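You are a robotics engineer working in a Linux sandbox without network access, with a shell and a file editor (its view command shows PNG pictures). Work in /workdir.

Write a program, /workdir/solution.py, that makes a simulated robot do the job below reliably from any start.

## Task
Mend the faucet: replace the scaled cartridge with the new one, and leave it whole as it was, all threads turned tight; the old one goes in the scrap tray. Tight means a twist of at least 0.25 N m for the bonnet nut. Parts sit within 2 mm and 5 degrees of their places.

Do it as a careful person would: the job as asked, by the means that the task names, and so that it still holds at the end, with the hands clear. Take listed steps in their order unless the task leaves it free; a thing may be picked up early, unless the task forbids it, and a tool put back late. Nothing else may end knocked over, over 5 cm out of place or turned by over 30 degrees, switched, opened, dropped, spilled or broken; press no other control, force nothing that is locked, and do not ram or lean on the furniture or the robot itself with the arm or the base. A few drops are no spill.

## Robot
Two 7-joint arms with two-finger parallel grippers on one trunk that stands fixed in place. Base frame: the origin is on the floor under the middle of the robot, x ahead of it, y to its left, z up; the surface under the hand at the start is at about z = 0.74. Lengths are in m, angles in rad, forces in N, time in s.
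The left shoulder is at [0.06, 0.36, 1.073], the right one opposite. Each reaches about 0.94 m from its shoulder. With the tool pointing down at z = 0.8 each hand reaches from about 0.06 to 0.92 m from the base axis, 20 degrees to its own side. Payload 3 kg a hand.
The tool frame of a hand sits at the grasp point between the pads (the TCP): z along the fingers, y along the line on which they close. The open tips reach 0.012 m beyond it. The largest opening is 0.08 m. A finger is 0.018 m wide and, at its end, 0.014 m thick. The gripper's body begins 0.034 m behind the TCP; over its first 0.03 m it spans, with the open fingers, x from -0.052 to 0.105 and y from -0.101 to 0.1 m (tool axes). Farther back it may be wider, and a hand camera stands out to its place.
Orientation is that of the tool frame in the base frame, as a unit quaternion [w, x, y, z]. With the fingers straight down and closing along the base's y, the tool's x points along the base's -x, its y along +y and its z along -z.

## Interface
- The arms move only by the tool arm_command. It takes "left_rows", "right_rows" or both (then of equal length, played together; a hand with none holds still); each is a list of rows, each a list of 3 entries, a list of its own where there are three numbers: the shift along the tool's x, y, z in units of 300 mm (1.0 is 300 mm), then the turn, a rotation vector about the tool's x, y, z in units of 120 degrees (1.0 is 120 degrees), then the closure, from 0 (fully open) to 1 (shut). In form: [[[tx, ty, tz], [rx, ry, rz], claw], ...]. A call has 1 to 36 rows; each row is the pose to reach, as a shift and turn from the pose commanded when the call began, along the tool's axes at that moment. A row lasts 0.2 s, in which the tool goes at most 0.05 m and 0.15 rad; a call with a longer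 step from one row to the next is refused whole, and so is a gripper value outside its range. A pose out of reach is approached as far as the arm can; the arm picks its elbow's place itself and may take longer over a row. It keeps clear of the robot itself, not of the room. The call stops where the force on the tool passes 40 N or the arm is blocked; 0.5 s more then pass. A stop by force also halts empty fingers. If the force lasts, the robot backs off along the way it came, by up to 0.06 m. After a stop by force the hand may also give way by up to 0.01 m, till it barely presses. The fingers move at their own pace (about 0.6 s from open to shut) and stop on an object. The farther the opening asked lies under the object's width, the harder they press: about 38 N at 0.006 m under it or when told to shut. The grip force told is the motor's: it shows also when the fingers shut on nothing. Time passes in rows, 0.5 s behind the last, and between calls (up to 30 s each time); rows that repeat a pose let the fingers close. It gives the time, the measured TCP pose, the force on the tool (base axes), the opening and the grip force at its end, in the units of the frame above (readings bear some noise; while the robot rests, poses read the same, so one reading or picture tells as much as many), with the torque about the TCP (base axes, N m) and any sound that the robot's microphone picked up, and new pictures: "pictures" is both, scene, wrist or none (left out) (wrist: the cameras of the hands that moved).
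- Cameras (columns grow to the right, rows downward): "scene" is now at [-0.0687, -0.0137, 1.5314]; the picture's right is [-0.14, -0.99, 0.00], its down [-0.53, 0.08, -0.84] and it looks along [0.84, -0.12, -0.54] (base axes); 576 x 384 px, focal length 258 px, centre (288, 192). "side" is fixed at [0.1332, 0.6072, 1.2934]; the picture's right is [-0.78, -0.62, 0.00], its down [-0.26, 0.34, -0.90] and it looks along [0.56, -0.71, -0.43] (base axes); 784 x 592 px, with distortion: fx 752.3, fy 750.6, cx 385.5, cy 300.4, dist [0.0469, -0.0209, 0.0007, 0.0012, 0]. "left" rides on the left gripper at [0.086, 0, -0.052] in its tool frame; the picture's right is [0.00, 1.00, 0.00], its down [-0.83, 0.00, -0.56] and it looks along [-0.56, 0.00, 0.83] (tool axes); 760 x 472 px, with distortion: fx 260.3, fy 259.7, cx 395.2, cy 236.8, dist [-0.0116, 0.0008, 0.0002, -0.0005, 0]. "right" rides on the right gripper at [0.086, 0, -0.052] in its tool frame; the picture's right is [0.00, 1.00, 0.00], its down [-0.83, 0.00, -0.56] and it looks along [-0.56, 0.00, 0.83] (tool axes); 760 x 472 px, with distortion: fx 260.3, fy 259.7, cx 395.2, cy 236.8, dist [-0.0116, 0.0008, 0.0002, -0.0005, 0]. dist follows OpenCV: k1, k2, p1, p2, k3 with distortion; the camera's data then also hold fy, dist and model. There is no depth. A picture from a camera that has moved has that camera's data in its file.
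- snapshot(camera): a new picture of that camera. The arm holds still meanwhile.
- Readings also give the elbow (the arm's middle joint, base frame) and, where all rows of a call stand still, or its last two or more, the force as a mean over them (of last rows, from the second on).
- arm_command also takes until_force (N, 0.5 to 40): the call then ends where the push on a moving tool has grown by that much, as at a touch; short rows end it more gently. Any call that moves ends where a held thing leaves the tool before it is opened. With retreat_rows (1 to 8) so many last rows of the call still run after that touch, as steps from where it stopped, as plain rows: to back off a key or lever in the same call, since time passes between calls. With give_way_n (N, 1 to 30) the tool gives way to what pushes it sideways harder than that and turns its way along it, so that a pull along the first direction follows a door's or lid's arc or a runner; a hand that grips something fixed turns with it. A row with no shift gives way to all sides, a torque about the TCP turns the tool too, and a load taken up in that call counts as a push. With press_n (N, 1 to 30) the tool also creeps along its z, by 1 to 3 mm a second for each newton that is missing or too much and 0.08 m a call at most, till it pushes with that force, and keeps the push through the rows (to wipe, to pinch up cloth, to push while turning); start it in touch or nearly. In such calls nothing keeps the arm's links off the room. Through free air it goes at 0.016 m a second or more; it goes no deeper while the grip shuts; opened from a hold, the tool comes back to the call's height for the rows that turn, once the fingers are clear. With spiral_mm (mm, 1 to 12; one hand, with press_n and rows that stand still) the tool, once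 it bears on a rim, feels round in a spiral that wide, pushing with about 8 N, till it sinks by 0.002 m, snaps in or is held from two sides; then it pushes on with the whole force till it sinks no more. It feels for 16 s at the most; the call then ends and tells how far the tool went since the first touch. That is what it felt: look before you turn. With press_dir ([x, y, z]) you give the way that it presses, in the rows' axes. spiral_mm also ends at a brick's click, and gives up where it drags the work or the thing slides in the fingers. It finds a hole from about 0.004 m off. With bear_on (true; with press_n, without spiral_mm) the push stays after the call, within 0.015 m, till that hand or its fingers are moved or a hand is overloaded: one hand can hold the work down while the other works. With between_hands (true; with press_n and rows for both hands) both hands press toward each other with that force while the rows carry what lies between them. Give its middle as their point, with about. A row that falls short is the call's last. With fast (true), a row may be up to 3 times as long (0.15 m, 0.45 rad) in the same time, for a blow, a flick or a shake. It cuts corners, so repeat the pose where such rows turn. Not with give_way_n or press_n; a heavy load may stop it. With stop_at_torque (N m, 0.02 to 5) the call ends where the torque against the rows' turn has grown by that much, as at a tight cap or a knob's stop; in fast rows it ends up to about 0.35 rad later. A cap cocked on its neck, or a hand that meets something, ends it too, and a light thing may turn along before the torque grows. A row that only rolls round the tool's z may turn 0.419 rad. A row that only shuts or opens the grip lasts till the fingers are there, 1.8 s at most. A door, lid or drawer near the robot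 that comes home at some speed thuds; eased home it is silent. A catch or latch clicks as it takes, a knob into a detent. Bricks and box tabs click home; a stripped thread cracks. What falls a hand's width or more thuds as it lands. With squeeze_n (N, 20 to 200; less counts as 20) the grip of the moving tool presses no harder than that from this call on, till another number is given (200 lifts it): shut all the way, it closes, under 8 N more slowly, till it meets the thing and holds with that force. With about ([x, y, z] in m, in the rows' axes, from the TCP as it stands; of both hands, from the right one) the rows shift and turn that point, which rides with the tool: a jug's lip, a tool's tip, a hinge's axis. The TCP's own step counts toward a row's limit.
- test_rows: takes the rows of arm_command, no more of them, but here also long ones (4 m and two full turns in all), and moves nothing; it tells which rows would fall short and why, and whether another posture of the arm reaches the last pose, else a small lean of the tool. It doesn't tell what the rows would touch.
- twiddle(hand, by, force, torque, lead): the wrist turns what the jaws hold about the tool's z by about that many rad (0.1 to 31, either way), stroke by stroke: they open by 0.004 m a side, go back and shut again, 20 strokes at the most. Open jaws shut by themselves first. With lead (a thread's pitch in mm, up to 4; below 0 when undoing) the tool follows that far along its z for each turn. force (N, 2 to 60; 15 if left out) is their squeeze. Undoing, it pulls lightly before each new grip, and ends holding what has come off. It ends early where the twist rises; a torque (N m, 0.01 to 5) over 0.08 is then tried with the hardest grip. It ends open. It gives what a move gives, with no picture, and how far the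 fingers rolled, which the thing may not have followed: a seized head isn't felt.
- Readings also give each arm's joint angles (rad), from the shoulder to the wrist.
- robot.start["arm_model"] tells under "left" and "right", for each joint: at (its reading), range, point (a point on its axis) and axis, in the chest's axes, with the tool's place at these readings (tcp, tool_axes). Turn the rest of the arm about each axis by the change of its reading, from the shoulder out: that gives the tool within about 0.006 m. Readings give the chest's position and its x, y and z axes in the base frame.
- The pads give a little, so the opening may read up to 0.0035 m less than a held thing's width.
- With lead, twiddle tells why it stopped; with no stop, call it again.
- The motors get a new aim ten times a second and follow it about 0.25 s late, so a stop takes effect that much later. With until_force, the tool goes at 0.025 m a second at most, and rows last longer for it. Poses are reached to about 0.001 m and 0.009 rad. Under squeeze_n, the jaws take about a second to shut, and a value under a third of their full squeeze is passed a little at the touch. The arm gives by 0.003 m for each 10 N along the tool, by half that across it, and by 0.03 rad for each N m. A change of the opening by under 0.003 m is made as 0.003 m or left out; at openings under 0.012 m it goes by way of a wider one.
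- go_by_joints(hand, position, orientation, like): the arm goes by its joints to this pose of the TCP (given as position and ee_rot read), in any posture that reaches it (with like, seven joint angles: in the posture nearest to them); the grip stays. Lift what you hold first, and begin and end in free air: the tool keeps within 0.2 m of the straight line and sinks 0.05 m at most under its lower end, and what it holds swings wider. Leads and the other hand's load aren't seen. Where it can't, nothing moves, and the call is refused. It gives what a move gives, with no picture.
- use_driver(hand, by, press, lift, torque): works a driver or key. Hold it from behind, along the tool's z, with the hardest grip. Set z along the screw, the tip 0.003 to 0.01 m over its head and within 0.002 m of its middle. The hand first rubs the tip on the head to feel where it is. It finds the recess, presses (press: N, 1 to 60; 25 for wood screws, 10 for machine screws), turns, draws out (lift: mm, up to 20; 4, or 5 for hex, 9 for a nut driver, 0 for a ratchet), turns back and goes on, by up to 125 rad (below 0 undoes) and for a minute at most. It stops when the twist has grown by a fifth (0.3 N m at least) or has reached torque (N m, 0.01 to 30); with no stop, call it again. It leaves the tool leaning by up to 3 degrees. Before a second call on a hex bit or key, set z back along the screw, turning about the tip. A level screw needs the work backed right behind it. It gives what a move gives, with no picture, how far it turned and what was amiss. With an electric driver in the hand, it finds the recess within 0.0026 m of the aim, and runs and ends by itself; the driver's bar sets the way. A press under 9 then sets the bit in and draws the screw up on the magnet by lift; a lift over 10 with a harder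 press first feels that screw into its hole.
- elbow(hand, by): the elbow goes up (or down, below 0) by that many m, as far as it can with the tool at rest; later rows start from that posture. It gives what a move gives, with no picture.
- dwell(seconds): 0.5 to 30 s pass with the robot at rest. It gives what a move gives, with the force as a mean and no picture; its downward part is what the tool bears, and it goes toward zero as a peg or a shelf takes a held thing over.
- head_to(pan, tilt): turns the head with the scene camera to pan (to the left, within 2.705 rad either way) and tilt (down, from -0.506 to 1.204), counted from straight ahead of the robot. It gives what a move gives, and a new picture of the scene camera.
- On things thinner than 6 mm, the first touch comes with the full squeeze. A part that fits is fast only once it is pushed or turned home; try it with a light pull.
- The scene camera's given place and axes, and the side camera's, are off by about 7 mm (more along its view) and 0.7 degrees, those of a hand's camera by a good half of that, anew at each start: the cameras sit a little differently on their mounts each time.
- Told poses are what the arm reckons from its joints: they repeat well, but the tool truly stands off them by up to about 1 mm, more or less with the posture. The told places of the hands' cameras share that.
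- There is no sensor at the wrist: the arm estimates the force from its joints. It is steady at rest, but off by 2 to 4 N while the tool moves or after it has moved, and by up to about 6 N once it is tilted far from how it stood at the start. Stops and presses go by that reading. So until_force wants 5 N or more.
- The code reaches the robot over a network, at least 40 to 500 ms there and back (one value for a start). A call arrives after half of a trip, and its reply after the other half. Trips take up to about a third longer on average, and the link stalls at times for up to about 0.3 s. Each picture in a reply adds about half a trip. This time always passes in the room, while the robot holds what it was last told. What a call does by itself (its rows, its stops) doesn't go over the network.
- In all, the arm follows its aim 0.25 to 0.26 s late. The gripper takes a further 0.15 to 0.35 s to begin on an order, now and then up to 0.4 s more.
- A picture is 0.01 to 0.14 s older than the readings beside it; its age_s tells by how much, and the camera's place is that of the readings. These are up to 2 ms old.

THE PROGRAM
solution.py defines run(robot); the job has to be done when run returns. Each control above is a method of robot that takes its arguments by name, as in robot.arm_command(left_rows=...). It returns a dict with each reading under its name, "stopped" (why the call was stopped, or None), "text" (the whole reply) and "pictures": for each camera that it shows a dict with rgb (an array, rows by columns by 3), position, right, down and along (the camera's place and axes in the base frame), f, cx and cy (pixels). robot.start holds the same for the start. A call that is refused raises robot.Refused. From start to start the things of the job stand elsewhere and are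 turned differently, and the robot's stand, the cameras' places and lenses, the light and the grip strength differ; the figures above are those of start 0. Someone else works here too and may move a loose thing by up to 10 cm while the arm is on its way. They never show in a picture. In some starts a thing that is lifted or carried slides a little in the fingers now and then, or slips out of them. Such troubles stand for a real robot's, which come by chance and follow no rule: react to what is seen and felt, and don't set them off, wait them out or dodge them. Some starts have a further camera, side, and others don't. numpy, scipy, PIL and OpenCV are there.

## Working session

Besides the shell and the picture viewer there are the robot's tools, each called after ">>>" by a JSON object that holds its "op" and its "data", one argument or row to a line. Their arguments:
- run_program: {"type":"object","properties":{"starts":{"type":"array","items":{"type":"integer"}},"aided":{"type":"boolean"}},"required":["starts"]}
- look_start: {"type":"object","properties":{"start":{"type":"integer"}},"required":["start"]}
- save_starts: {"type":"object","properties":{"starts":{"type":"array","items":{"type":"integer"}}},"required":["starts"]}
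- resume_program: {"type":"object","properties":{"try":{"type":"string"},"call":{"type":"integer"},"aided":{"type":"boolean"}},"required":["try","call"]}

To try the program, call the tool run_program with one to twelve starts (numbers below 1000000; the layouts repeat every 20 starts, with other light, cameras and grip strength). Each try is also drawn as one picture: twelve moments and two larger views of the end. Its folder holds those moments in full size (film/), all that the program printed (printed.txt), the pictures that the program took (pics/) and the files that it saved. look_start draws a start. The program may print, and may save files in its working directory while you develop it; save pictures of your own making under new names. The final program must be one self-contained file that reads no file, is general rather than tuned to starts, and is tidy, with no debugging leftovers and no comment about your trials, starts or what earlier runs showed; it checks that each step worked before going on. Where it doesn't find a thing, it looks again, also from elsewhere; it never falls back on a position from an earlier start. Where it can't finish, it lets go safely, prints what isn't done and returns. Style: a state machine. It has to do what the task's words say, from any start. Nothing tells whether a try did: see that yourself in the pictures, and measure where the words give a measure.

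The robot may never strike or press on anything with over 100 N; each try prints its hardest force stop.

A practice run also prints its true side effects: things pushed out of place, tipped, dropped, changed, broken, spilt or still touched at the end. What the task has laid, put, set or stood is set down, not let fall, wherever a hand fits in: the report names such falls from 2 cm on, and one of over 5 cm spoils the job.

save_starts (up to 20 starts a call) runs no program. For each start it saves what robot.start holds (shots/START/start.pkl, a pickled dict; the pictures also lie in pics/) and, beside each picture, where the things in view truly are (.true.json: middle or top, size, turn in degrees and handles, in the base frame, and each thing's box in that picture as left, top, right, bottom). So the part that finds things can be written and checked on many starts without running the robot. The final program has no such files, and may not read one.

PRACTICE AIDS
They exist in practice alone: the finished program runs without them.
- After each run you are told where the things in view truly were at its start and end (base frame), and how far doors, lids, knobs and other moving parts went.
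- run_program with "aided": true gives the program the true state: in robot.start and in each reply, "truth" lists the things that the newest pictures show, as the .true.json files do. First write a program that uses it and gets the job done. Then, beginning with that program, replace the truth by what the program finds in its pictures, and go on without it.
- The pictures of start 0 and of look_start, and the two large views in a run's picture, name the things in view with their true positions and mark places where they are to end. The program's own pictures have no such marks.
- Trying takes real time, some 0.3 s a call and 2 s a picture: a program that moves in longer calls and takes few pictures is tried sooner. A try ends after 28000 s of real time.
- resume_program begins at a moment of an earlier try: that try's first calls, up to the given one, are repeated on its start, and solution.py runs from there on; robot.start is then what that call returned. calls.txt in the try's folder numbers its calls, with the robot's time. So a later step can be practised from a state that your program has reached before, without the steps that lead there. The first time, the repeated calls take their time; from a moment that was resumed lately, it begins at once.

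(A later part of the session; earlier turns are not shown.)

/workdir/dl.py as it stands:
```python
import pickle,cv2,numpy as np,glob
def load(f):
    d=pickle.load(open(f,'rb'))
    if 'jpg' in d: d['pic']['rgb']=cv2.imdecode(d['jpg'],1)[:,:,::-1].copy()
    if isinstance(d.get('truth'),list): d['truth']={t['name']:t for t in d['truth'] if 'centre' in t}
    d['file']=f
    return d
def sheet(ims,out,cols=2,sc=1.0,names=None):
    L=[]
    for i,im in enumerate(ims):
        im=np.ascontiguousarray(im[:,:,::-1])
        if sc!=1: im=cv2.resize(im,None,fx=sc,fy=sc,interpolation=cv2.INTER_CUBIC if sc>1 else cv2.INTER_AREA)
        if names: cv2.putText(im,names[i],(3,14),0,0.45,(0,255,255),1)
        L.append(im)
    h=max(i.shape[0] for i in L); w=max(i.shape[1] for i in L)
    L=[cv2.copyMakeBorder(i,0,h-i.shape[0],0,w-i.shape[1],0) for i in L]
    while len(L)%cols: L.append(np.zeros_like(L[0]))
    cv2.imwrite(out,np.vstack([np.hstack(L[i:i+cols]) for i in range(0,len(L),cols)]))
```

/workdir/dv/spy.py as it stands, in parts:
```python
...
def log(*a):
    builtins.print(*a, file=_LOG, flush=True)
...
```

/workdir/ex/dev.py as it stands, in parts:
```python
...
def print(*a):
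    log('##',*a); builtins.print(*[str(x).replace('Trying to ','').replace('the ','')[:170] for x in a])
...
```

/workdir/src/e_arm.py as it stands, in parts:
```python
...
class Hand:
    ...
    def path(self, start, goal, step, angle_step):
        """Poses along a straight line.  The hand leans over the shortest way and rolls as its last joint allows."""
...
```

```bash
cd /workdir && cat > dv/tilts.py <<'EOF'
import pickle,glob,re,sys
for r in sorted(glob.glob(sys.argv[1])):
    fs=sorted(glob.glob(r+'/*_press_handle.pkl')); 
    if not fs or not glob.glob(r+'/*_inspect.pkl'): continue
    T=pickle.load(open(fs[-1],'rb'))['truth']; L=open(r+'/log.txt').read().split('== PRESS_HANDLE')[-1]
    pr=re.findall(r"\{'press_n': (\d+)[^}]*\} p\[([^\]]*)\].*F\[([^\]]*)\] Tz \S+ (snap)?",L)
    g=re.findall(r'grip (\S+)',open(r+'/log.txt').read()); held=re.findall(r'held handle m \S+ (\[.*?\]) lean (\S+).*ERR (\[.*?\])',L)
    print(r[5:],'tilt',[T.get(k,{}).get('tilt') for k in ('faucet handle','trim dome','new cartridge')],'grip',g[-1:],held[-1:],[(a,c,d) for a,b,c,d in pr][-2:])
EOF
python dv/tilts.py 'runs/0[34][0-9]_start*' | cut -c1-200 | tr -d "'"
```

```text
030_start21 tilt [0, 0, 0] grip [44.5] [([0.3 0.0 14.6], -0.4, [-0.1 0.1 0.5])] [(20, -8.2, -1.5, 19.2, ), (30, -7.4, 0.5, 26.9, snap)]
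030_start22 tilt [0, 0, 0] grip [40.5] [([-1.6 -0.0 15.2], -0.9, [0.0 0.9 0.1])] [(20, -8.3, -6.0, 20.2, ), (30, -11.9, -8.5, 29.6, snap)]
030_start25 tilt [0, 0, 0] grip [40.7] [([-1.0 -0.0 14.6], -0.4, [-0.5 1.0 0.2])] [(20, -5.0, -3.2, 19.6, ), (30, -9.6, -3.2, 29.3, snap)]
030_start26 tilt [0, 0, 0] grip [46.8] [([-1.0 0.0 14.8], -0.5, [0.8 -0.4 0.1])] [(20, -7.4, -0.7, 19.1, ), (30, -9.8, -2.5, 29.5, snap)]
030_start27 tilt [0, 0, 0] grip [38.7] [([-1.3 0.0 14.8], -0.8, [0.3 2.1 0.3])] [(20, -3.0, 0.1, 18.2, ), (30, -9.6, -1.3, 29.6, snap)]
030_start28 tilt [0, 0, 0] grip [39.7] [([-0.1 0.0 14.7], -0.3, [0.9 1.2 1.0])] [(20, -5.8, -2.7, 18.6, ), (30, -13.6, -5.7, 29.4, snap)]
034_start3 tilt [0, 0, 0] grip [48.7] [([-1.4 -0.0 15.2], -0.9, [-0.0 2.6 0.8])] [(20, -5.5, -2.2, 18.4, ), (30, -8.4, -1.1, 26.4, snap)]
036_start18 tilt [0, 0, 0] grip [41.8] [([-1.2 0.0 14.7], -0.2, [0.2 0.4 -0.1])] [(30, -7.9, -2.8, 28.0, ), (30, -8.2, -2.7, 29.8, snap)]
036_start23 tilt [0, 0, 0] grip [44.7] [([-0.2 -0.0 15.1], -0.1, [-0.1 1.9 0.1])] [(20, -7.6, -4.2, 19.7, ), (30, -14.9, -9.8, 29.5, snap)]
037_start60 tilt [0, 0, 0] grip [42.8] [([-1.2 -0.0 14.4], 0.1, [0.4 0.8 0.1])] [(20, -5.9, -0.1, 18.8, ), (30, -11.6, -1.7, 30.4, snap)]
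037_start61 tilt [0, 0, 0] grip [30.7] [([-0.0 -0.0 15.2], -0.6, [0.5 0.6 0.2])] [(20, -5.6, -4.4, 19.3, ), (30, -9.8, -4.7, 30.0, snap)]
037_start62 tilt [0, 0, 0] grip [48.5] [([-0.9 -0.0 13.9], 0.1, [-0.4 1.3 -0.6])] [(20, -5.2, -1.6, 18.2, ), (30, -10.6, -2.9, 27.4, snap)]
037_start64 tilt [0, 0, 0] grip [38.8] [([-1.9 -0.0 15.3], -0.5, [-0.0 0.5 0.2])] [(20, -8.9, -8.8, 20.0, ), (30, -14.4, -10.9, 28.7, snap)]
037_start66 tilt [0, 0, 0] grip [41.7] [([-2.0 -0.0 15.1], -0.5, [-0.7 0.8 0.3])] [(20, -6.7, -3.0, 18.8, ), (30, -8.2, -2.7, 27.2, snap)]
037_start67 tilt [0, 0, 0] grip [41.7] [([-2.4 0.0 15.5], 0.3, [0.5 0.7 0.5])] [(20, -7.3, -4.0, 18.9, ), (30, -10.3, -5.4, 27.5, snap)]
037_start68 tilt [0, 0, 0] grip [35.5] [([-1.2 -0.0 14.1], -0.1, [-0.4 2.0 -1.0])] [(20, -7.0, -4.8, 18.2, ), (30, -12.4, -7.5, 29.1, snap)]
037_start69 tilt [0, 0, 0] grip [47.0] [([-0.2 -0.0 14.8], -0.5, [0.6 1.5 0.2])] [(20, -9.3, -2.4, 18.8, ), (30, -13.1, -5.9, 29.3, snap)]
037_start70 tilt [0, 0, 0] grip [42.7] [([-0.9 0.0 14.9], -0.9, [-0.8 0.5 -0.0])] [(20, -4.8, -0.3, 20.4, ), (30, -10.4, -1.7, 30.0, snap)]
038_start71 tilt [0, 0, 0] grip [45.5] [([-1.6 0.0 15.1], -0.2, [-0.2 1.0 -0.6])] [(20, -2.3, 1.7, 18.3, ), (30, -7.0, -1.4, 28.9, snap)]
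038_start73 tilt [0, 0, 0] grip [42.6] [([-0.5 -0.0 15.0], 0.2, [-0.8 2.3 -0.1])] [(20, -5.3, -2.9, 18.2, ), (30, -8.9, -4.7, 28.6, snap)]
038_start75 tilt [0, 0, 0] grip [35.7] [([-1.3 0.0 15.7], -0.5, [-0.2 0.8 -0.1])] [(20, -3.4, -0.7, 18.8, ), (30, -7.6, -1.6, 28.7, snap)]
038_start76 tilt [0, 0, 0] grip [40.6] [([-1.6 -0.0 15.4], -0.6, [0.6 0.3 0.0])] [(20, -5.2, -6.2, 18.8, ), (30, -12.7, -12.5, 29.2, snap)]
039_start72 tilt [0, 0, 0] grip [40.7] [([-0.6 -0.0 14.5], -1.3, [-0.0 1.0 1.1])] [(20, -5.4, -0.9, 18.7, ), (30, -9.8, -2.0, 30.4, snap)]
040_start80 tilt [0, 0, 0] grip [37.7] [([-0.8 -0.0 15.3], 0.2, [0.7 -0.3 1.1])] [(10, 0.5, 0.0, -1.5, ), (20, -2.9, -0.1, 21.3, snap)]
040_start82 tilt [5, 0, 0] grip [36.8] [([0.4 -0.0 14.3], -1.1, [-0.4 1.7 0.3])] [(20, -3.3, -3.0, 19.1, ), (30, -6.2, -4.8, 29.0, snap)]
040_start83 tilt [0, 0, 0] grip [40.6] [([-0.8 0.0 15.4], -0.5, [0.2 0.5 0.1])] [(20, -2.6, -1.3, 19.2, ), (30, -6.3, -3.0, 27.8, snap)]
040_start84 tilt [0, 0, 0] grip [30.9] [([-1.3 -0.0 14.5], -0.5, [0.7 1.0 0.4])] [(20, -5.5, -0.2, 18.6, snap)]
040_start86 tilt [0, 0, 0] grip [40.6] [([-2.5 0.0 15.1], -0.9, [0.2 1.3 0.3])] [(20, -7.9, -0.3, 19.8, ), (30, -10.7, -1.4, 29.6, snap)]
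040_start87 tilt [0, 0, 0] grip [40.6] [([-2.2 0.0 16.1], 0.3, [-0.8 0.4 -0.3])] [(20, -9.9, -6.0, 19.1, ), (30, -14.3, -8.7, 30.4, snap)]
040_start88 tilt [5, 0, 0] grip [39.5] [([-0.4 -0.0 15.1], -0.6, [-0.1 0.9 0.1])] [(20, -5.8, -2.8, 20.2, ), (30, -7.3, -4.0, 28.0, snap)]
042_start85 tilt [0, 0, 0] grip [36.8] [([1.0 -0.0 15.0], -0.3, [-0.2 1.4 0.3])] [(20, -2.8, 0.6, 17.2, snap)]
043_start92 tilt [0, 0, 0] grip [43.9] [([-1.3 -0.0 15.1], -0.0, [-0.8 -2.5 -0.3])] [(20, -3.9, 0.1, 19.6, ), (30, -2.1, -0.1, 26.1, snap)]
043_start93 tilt [0, 0, 0] grip [50.6] [([-0.2 -0.0 14.4], -0.7, [0.4 1.0 0.1])] [(20, -6.3, -0.6, 18.5, ), (30, -8.8, -6.3, 28.8, snap)]
043_start95 tilt [5, 0, 0] grip [39.8] [([-2.0 0.0 15.0], -0.3, [-0.2 1.3 -0.2])] [(20, -2.9, -0.1, 18.5, ), (30, -9.3, -2.2, 27.7, snap)]
043_start96 tilt [0, 0, 0] grip [32.7] [([-1.0 -0.0 14.8], -0.0, [0.0 0.7 0.2])] [(20, -6.4, -1.0, 19.6, ), (30, -9.0, -4.9, 29.1, snap)]
043_start97 tilt [0, 0, 0] grip [44.7] [([-0.7 -0.0 15.3], 0.1, [0.9 1.3 -0.1])] [(20, -6.3, 0.8, 19.3, ), (30, -7.6, -2.1, 28.5, snap)]
043_start98 tilt [0, 0, 0] grip [39.8] [([-0.7 -0.0 15.1], -1.0, [-0.4 1.0 0.2])] [(20, -5.5, -1.1, 18.2, ), (30, -7.7, -3.1, 28.9, snap)]
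043_start99 tilt [0, 0, 0] grip [38.7] [([-0.5 -0.0 14.2], -0.7, [0.9 0.9 -0.1])] [(20, -7.8, -2.4, 19.4, ), (30, -15.5, -5.8, 29.6, snap)]
```

```bash
cd /workdir && for r in 043_start95 040_start88 043_start93; do awk '/== PRESS_HANDLE/{n=NR} {a[NR]=$0} END{for(i=n;i<=NR;i++)print a[i]}' runs/$r/log.txt | awk '/gap [0-9]\./{f=1} f' | head -12 | cut -c1-170; echo; done; cat > /tmp/s.py <<'EOF'
import sys; sys.path.insert(0,'/workdir')
from dl import *
ims=[];names=[]
for r,n in (('043_start95',87),('043_start95',88),('040_start88',111),('043_start93',73),('043_start93',74),('040_start82',88)):
    d=load(glob.glob(f'runs/{r}/{n:03d}_*.pkl')[0]); ims.append(d['pic']['rgb'][200:400,295:495] if n in(87,73) else d['pic']['rgb'][130:330,295:495]); names.append(f'{r[-2:]} {n}')
sheet(ims,'/tmp/a.png',3,2.1,names)
EOF
python /tmp/s.py
```

```text
  gap 1.6
   c413 t705 r n10 {'press_n': 20} p[0.7323, -0.0501, 0.8904] j567 [-0.175, 0.991, -1.07] w 0.042 F[-2.9, -0.1, 18.5] Tz 0.1  
   c414 t707 r n10 {'press_n': 30} p[0.7316, -0.0502, 0.8893] j567 [-0.175, 0.988, -1.066] w 0.042 F[-9.3, -2.2, 27.7] Tz 0.11 snap 
   c415 t709 r n2  p[0.7316, -0.0501, 0.8893] j567 [-0.176, 0.984, -1.066] w 0.066 F[1.3, 0.3, 1.1] Tz 0.12 pop 
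   c416 t711 r n3  p[0.7318, -0.0519, 0.8965] j567 [-0.171, 1.007, -1.072] w 0.066 F[0.1, -0.3, 1.1] Tz 0.0  
   c417 t712 r n2  p[0.7311, -0.0506, 0.9142] j567 [-0.169, 1.025, -1.068] w 0.066 F[2.1, -0.5, 0.7] Tz 0.03  
   c418 t712 r n2  p[0.7312, -0.0507, 0.9392] j567 [-0.164, 1.07, -1.072] w 0.066 F[1.2, 0.0, 0.9] Tz 0.1  
   c419 t714 r n2  p[0.7312, -0.0507, 0.9392] j567 [-0.164, 1.07, -1.072] w 0.08 F[1.2, 0.4, 1.0] Tz 0.11  
   c420 pic 88 right 
  faucet True m 0.69 [731.5 -49.8 739.2] yaw 90 tilt 0 ERR [-0.5 -0.3 -0.8] yaw -0.0 tilt 0.0 true 0
  refine handle r 0.67 [731.3 -49.7 873.1] yaw 88 tilt 6 ERR [-0.3 -0.7 4.1] yaw -0.9 tilt 6.0 true 5
== INSPECT t 713.7

  gap 1.8
   c509 t962 r n10 {'press_n': 20} p[0.6815, -0.0489, 0.8908] j567 [-0.258, 0.892, -0.955] w 0.0421 F[-5.8, -2.8, 20.2] Tz 0.02  
   c510 t965 r n10 {'press_n': 30} p[0.682, -0.0485, 0.89] j567 [-0.258, 0.895, -0.955] w 0.0421 F[-7.3, -4.0, 28.0] Tz -0.07 snap 
   c511 t968 r n2  p[0.682, -0.0485, 0.89] j567 [-0.258, 0.894, -0.953] w 0.0659 F[0.7, -0.8, 1.5] Tz 0.0 pop 
   c512 t969 r n3  p[0.6821, -0.0498, 0.8998] j567 [-0.253, 0.908, -0.958] w 0.0659 F[0.5, -1.2, 0.2] Tz 0.01  
   c513 t970 r n2  p[0.6818, -0.0492, 0.9149] j567 [-0.244, 0.934, -0.962] w 0.0659 F[-0.7, -1.0, 0.1] Tz -0.09  
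   c514 t971 r n2  p[0.6821, -0.0493, 0.9402] j567 [-0.232, 0.983, -0.969] w 0.0659 F[-0.1, 0.0, -0.8] Tz -0.04  
   c515 t973 r n2  p[0.682, -0.0492, 0.94] j567 [-0.232, 0.983, -0.969] w 0.08 F[-0.2, 0.0, -0.8] Tz -0.05  
   c516 pic 111 right 
  faucet True m 0.72 [681.9 -49.4 738.3] yaw 90 tilt 0 ERR [-0.1 0.1 -1.7] yaw 0.1 tilt 0.0 true 0
  refine handle r 0.70 [681.3 -48.9 874.2] yaw 89 tilt 6 ERR [-0.7 -0.9 5.2] yaw -0.8 tilt 5.7 true 5
== INSPECT t 972.9

  gap 1.5
   c364 t568 r n10 {'press_n': 20} p[0.6327, -0.0982, 0.8903] j567 [-0.211, 0.759, -0.986] w 0.042 F[-6.3, -0.6, 18.5] Tz 0.18  
   c365 t571 r n10 {'press_n': 30} p[0.6321, -0.0985, 0.8892] j567 [-0.213, 0.763, -0.983] w 0.042 F[-8.8, -6.3, 28.8] Tz 0.15 snap 
   c366 t573 r n2  p[0.632, -0.0985, 0.8892] j567 [-0.213, 0.761, -0.983] w 0.066 F[0.9, -0.8, 0.8] Tz 0.17  
   c367 t574 r n3  p[0.6321, -0.099, 0.9002] j567 [-0.204, 0.78, -0.99] w 0.066 F[0.1, 0.8, -1.3] Tz 0.19  
   c368 t575 r n2  p[0.6315, -0.0986, 0.9143] j567 [-0.194, 0.806, -0.995] w 0.066 F[-0.9, -0.5, -0.6] Tz 0.0  
   c369 t576 r n2  p[0.6321, -0.0989, 0.9391] j567 [-0.175, 0.857, -1.009] w 0.066 F[-1.0, 0.3, -1.0] Tz 0.02  
   c370 t578 r n2  p[0.632, -0.0989, 0.9392] j567 [-0.175, 0.857, -1.009] w 0.08 F[-1.3, 0.7, -0.8] Tz 0.04  
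   c371 pic 74 right 
  faucet True m 0.69 [631.8 -99.3 739.5] yaw 90 tilt 0 ERR [-0.2 0.2 -0.5] yaw -0.1 tilt 0.0 true 0
  refine handle r 0.67 [631.6 -97.9 874.2] yaw 90 tilt 0 ERR [-0.4 1.1 -0.8] yaw -0.2 tilt 0.0 true 0
== INSPECT t 577.5
```

View /tmp/a.png

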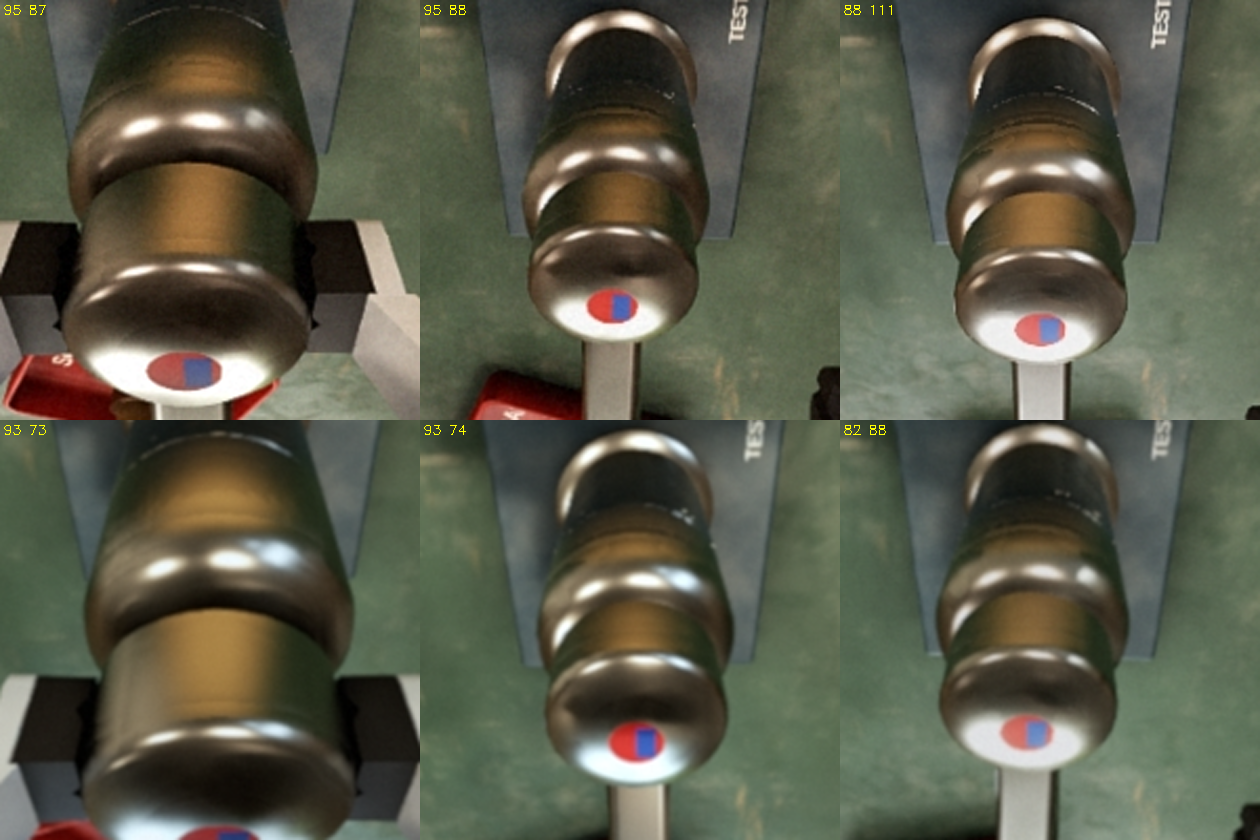

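```bash
cd /workdir && python - <<'EOF'
import glob,re
for f in sorted(glob.glob('runs/0[234][0-9]_start*/log.txt')):
    st=''; prev=''
    for l in open(f):
        if l.startswith('=='): st=l.split()[1]
        if st.startswith('PRESS') and ' pop' in l: print(f[5:-8],st,l.strip()[:140])
EOF
grep -h -A3 "snap" runs/043_start9[3678]/log.txt | grep -v "^--" | cut -c1-130 | head -32
```

```text
023_start0 PRESS_DOME c321 t502 r n13  p[0.6322, -0.0995, 0.8727] j7 0.072 w 0.0548 F[0.2, -0.3, -3.2] Tz -0.06 pop
023_start0 PRESS_DOME c357 t554 r n13  p[0.6315, -0.1001, 0.8722] j7 0.058 w 0.0548 F[-0.5, 0.0, -1.8] Tz -0.04 pop
023_start0 PRESS_DOME c381 t589 r n13  p[0.632, -0.0996, 0.8714] j7 0.049 w 0.0556 F[0.8, -0.5, -1.5] Tz -0.12 pop
023_start18 PRESS_DOME c485 t813 r n13  p[0.6826, -0.1002, 0.8728] j7 0.291 w 0.0552 F[-3.7, -0.3, 0.1] Tz -0.01 pop
023_start18 PRESS_DOME c509 t852 r n13  p[0.6824, -0.1003, 0.8724] j7 0.272 w 0.0552 F[1.1, -0.6, 1.3] Tz 0.08 pop
023_start18 PRESS_DOME c532 t891 r n13  p[0.682, -0.0994, 0.8718] j7 0.278 w 0.0552 F[1.9, -0.9, 1.6] Tz 0.13 pop
023_start18 PRESS_DOME c555 t930 r n13  p[0.6829, -0.1002, 0.8723] j7 0.016 w 0.0545 F[1.1, 0.6, 1.4] Tz 0.14 pop
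023_start4 PRESS_DOME c348 t626 r n13  p[0.7315, 0.0001, 0.8731] j7 0.023 w 0.0556 F[-3.0, -1.9, -0.7] Tz 0.02 pop
023_start4 PRESS_DOME c371 t666 r n13  p[0.7317, 0.0003, 0.8717] j7 0.014 w 0.0556 F[-0.4, 1.1, -0.3] Tz 0.04 pop
023_start4 PRESS_DOME c395 t706 r n13  p[0.732, 0.0003, 0.8719] j7 0.021 w 0.0548 F[-0.2, 0.0, -0.4] Tz 0.2 pop
023_start4 PRESS_DOME c418 t746 r n13  p[0.7326, 0.0001, 0.8746] j7 0.024 w 0.0548 F[-2.5, 0.8, -2.2] Tz 0.07 pop
040_start82 PRESS_HANDLE c410 t770 r n2  p[0.7316, -0.0475, 0.889] j567 [-0.248, 0.981, -1.035] w 0.066 F[1.2, -0.4, 0.4] Tz -0.02 pop
040_start88 PRESS_HANDLE c511 t968 r n2  p[0.682, -0.0485, 0.89] j567 [-0.258, 0.894, -0.953] w 0.0659 F[0.7, -0.8, 1.5] Tz 0.0 pop
043_start95 PRESS_HANDLE c415 t709 r n2  p[0.7316, -0.0501, 0.8893] j567 [-0.176, 0.984, -1.066] w 0.066 F[1.3, 0.3, 1.1] Tz 0.12 pop
   c321 t505 r n10 {'press_n': 30} p[0.6318, -0.0993, 0.8603] j567 [-0.161, 0.709, -0.255] w 0.0552 F[-8.4, -4.4, 29.1] Tz 0.3 sna
   c322 t507 r n2  p[0.6317, -0.0993, 0.8603] j567 [-0.161, 0.707, -0.255] w 0.0792 F[0.6, 1.5, -0.3] Tz 0.29  
   c323 t508 r n3  p[0.6307, -0.0994, 0.87] j567 [-0.162, 0.73, -0.251] w 0.0792 F[-0.4, 0.4, -1.0] Tz 0.09  
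   c324 t509 r n2  p[0.6324, -0.1, 0.8851] j567 [-0.138, 0.752, -0.274] w 0.0792 F[0.8, -0.6, -0.1] Tz 0.01  
   c365 t571 r n10 {'press_n': 30} p[0.6321, -0.0985, 0.8892] j567 [-0.213, 0.763, -0.983] w 0.042 F[-8.8, -6.3, 28.8] Tz 0.15 sna
   c366 t573 r n2  p[0.632, -0.0985, 0.8892] j567 [-0.213, 0.761, -0.983] w 0.066 F[0.9, -0.8, 0.8] Tz 0.17  
   c367 t574 r n3  p[0.6321, -0.099, 0.9002] j567 [-0.204, 0.78, -0.99] w 0.066 F[0.1, 0.8, -1.3] Tz 0.19  
   c368 t575 r n2  p[0.6315, -0.0986, 0.9143] j567 [-0.194, 0.806, -0.995] w 0.066 F[-0.9, -0.5, -0.6] Tz 0.0  
   c505 t950 r n10 {'press_n': 30} p[0.632, 0.0508, 0.8601] j567 [-0.171, 0.845, -0.335] w 0.0543 F[-10.9, -6.5, 29.5] Tz 0.1 snap
   c506 t952 r n2  p[0.632, 0.0507, 0.8601] j567 [-0.171, 0.841, -0.335] w 0.0787 F[0.1, 0.4, 2.9] Tz 0.1  
   c507 t954 r n3  p[0.6322, 0.0496, 0.8702] j567 [-0.164, 0.867, -0.34] w 0.0787 F[-2.4, 1.0, -0.7] Tz -0.13  
   c508 t955 r n2  p[0.6316, 0.0508, 0.8848] j567 [-0.169, 0.887, -0.332] w 0.0787 F[0.9, -0.6, 0.6] Tz -0.04  
   c534 t995 r n10 {'press_n': 30} p[0.6322, 0.0511, 0.8894] j567 [-0.241, 0.923, -0.815] w 0.0422 F[-9.0, -4.9, 29.1] Tz 0.16 sna
   c535 t997 r n2  p[0.6321, 0.0511, 0.8894] j567 [-0.241, 0.922, -0.815] w 0.0661 F[-0.1, -0.3, 4.7] Tz 0.16  
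   c536 t998 r n3  p[0.6334, 0.0495, 0.9002] j567 [-0.236, 0.939, -0.82] w 0.0661 F[-1.3, -0.4, 2.3] Tz -0.05  
   c537 t1000 r n2  p[0.6316, 0.0513, 0.9148] j567 [-0.23, 0.963, -0.82] w 0.0661 F[-1.8, -0.8, 2.0] Tz -0.04  
   c578 t1170 r n10 {'press_n': 20} p[0.6327, -0.0499, 0.8605] j567 [-0.23, 0.764, 1.682] w 0.0546 F[-6.2, -3.4, 19.9] Tz -0.02 sn
   c579 t1172 r n2  p[0.6326, -0.05, 0.8605] j567 [-0.229, 0.763, 1.682] w 0.0786 F[0.0, 0.5, 2.2] Tz -0.02  
   c580 t1173 r n3  p[0.6316, -0.0499, 0.8772] j567 [-0.216, 0.789, 1.676] w 0.0786 F[0.6, -0.3, 0.4] Tz -0.15  
   c581 t1174 r n1  p[0.6331, -0.0498, 0.8854] j567 [-0.209, 0.806, 1.67] w 0.0786 F[0.4, 0.2, 1.5] Tz -0.25  
   c607 t1216 r n10 {'press_n': 30} p[0.6323, -0.0489, 0.8898] j567 [-0.532, 0.887, -0.747] w 0.042 F[-7.6, -2.1, 28.5] Tz -0.14 s
   c608 t1219 r n2  p[0.6323, -0.049, 0.8898] j567 [-0.531, 0.885, -0.747] w 0.066 F[-1.6, 1.4, 3.6] Tz -0.08  
   c609 t1220 r n3  p[0.6326, -0.0498, 0.9021] j567 [-0.518, 0.908, -0.754] w 0.066 F[-1.5, 0.7, 0.6] Tz -0.16  
   c610 t1221 r n2  p[0.6323, -0.0493, 0.9146] j567 [-0.497, 0.922, -0.768] w 0.066 F[0.3, 0.2, 1.5] Tz -0.17  
   c443 t774 r n10 {'press_n': 30} p[0.6821, -0.1001, 0.8607] j567 [-0.332, 0.826, -1.241] w 0.0548 F[-9.7, -5.9, 30.3] Tz 0.15 sn
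   c444 t776 r n2  p[0.682, -0.1002, 0.8607] j567 [-0.332, 0.824, -1.239] w 0.0788 F[1.1, -0.2, 1.4] Tz 0.13  
   c445 t777 r n3  p[0.6811, -0.1001, 0.8711] j567 [-0.323, 0.838, -1.243] w 0.0788 F[0.8, -0.6, 0.4] Tz 0.17  
   c446 t778 r n2  p[0.6823, -0.1003, 0.8858] j567 [-0.314, 0.864, -1.251] w 0.0788 F[1.4, 0.4, 2.4] Tz 0.13  
   c473 t819 r n10 {'press_n': 30} p[0.6818, -0.0988, 0.8896] j567 [-0.267, 0.85, -1.014] w 0.0421 F[-7.7, -3.1, 28.9] Tz 0.08 sna
   c474 t821 r n2  p[0.6818, -0.0988, 0.8895] j567 [-0.265, 0.848, -1.012] w 0.0659 F[-0.2, -0.2, 1.2] Tz 0.16  
   c475 t822 r n3  p[0.6817, -0.1001, 0.8992] j567 [-0.255, 0.873, -1.021] w 0.0659 F[0.2, -1.2, 0.7] Tz -0.06  
   c476 t823 r n2  p[0.6812, -0.0994, 0.9142] j567 [-0.25, 0.888, -1.021] w 0.0659 F[1.3, -2.9, 1.8] Tz 0.02  
```

```bash
cd /workdir && ls && wc -l src/*.py
```

```text
__pycache__
build.sh
chk.sh
devlib.py
dl.py
dv
ex
lg.sh
log.txt
mk.sh
mont.py
pics
rep.py
runs
shots
solution.py
src
src_bak_033
start0
v
  310 src/a_shapes.py
   56 src/b_models.py
  235 src/c_vision.py
  456 src/d_scene.py
  182 src/e_arm.py
  473 src/f_skills.py
  139 src/g_states.py
 1851 total
```

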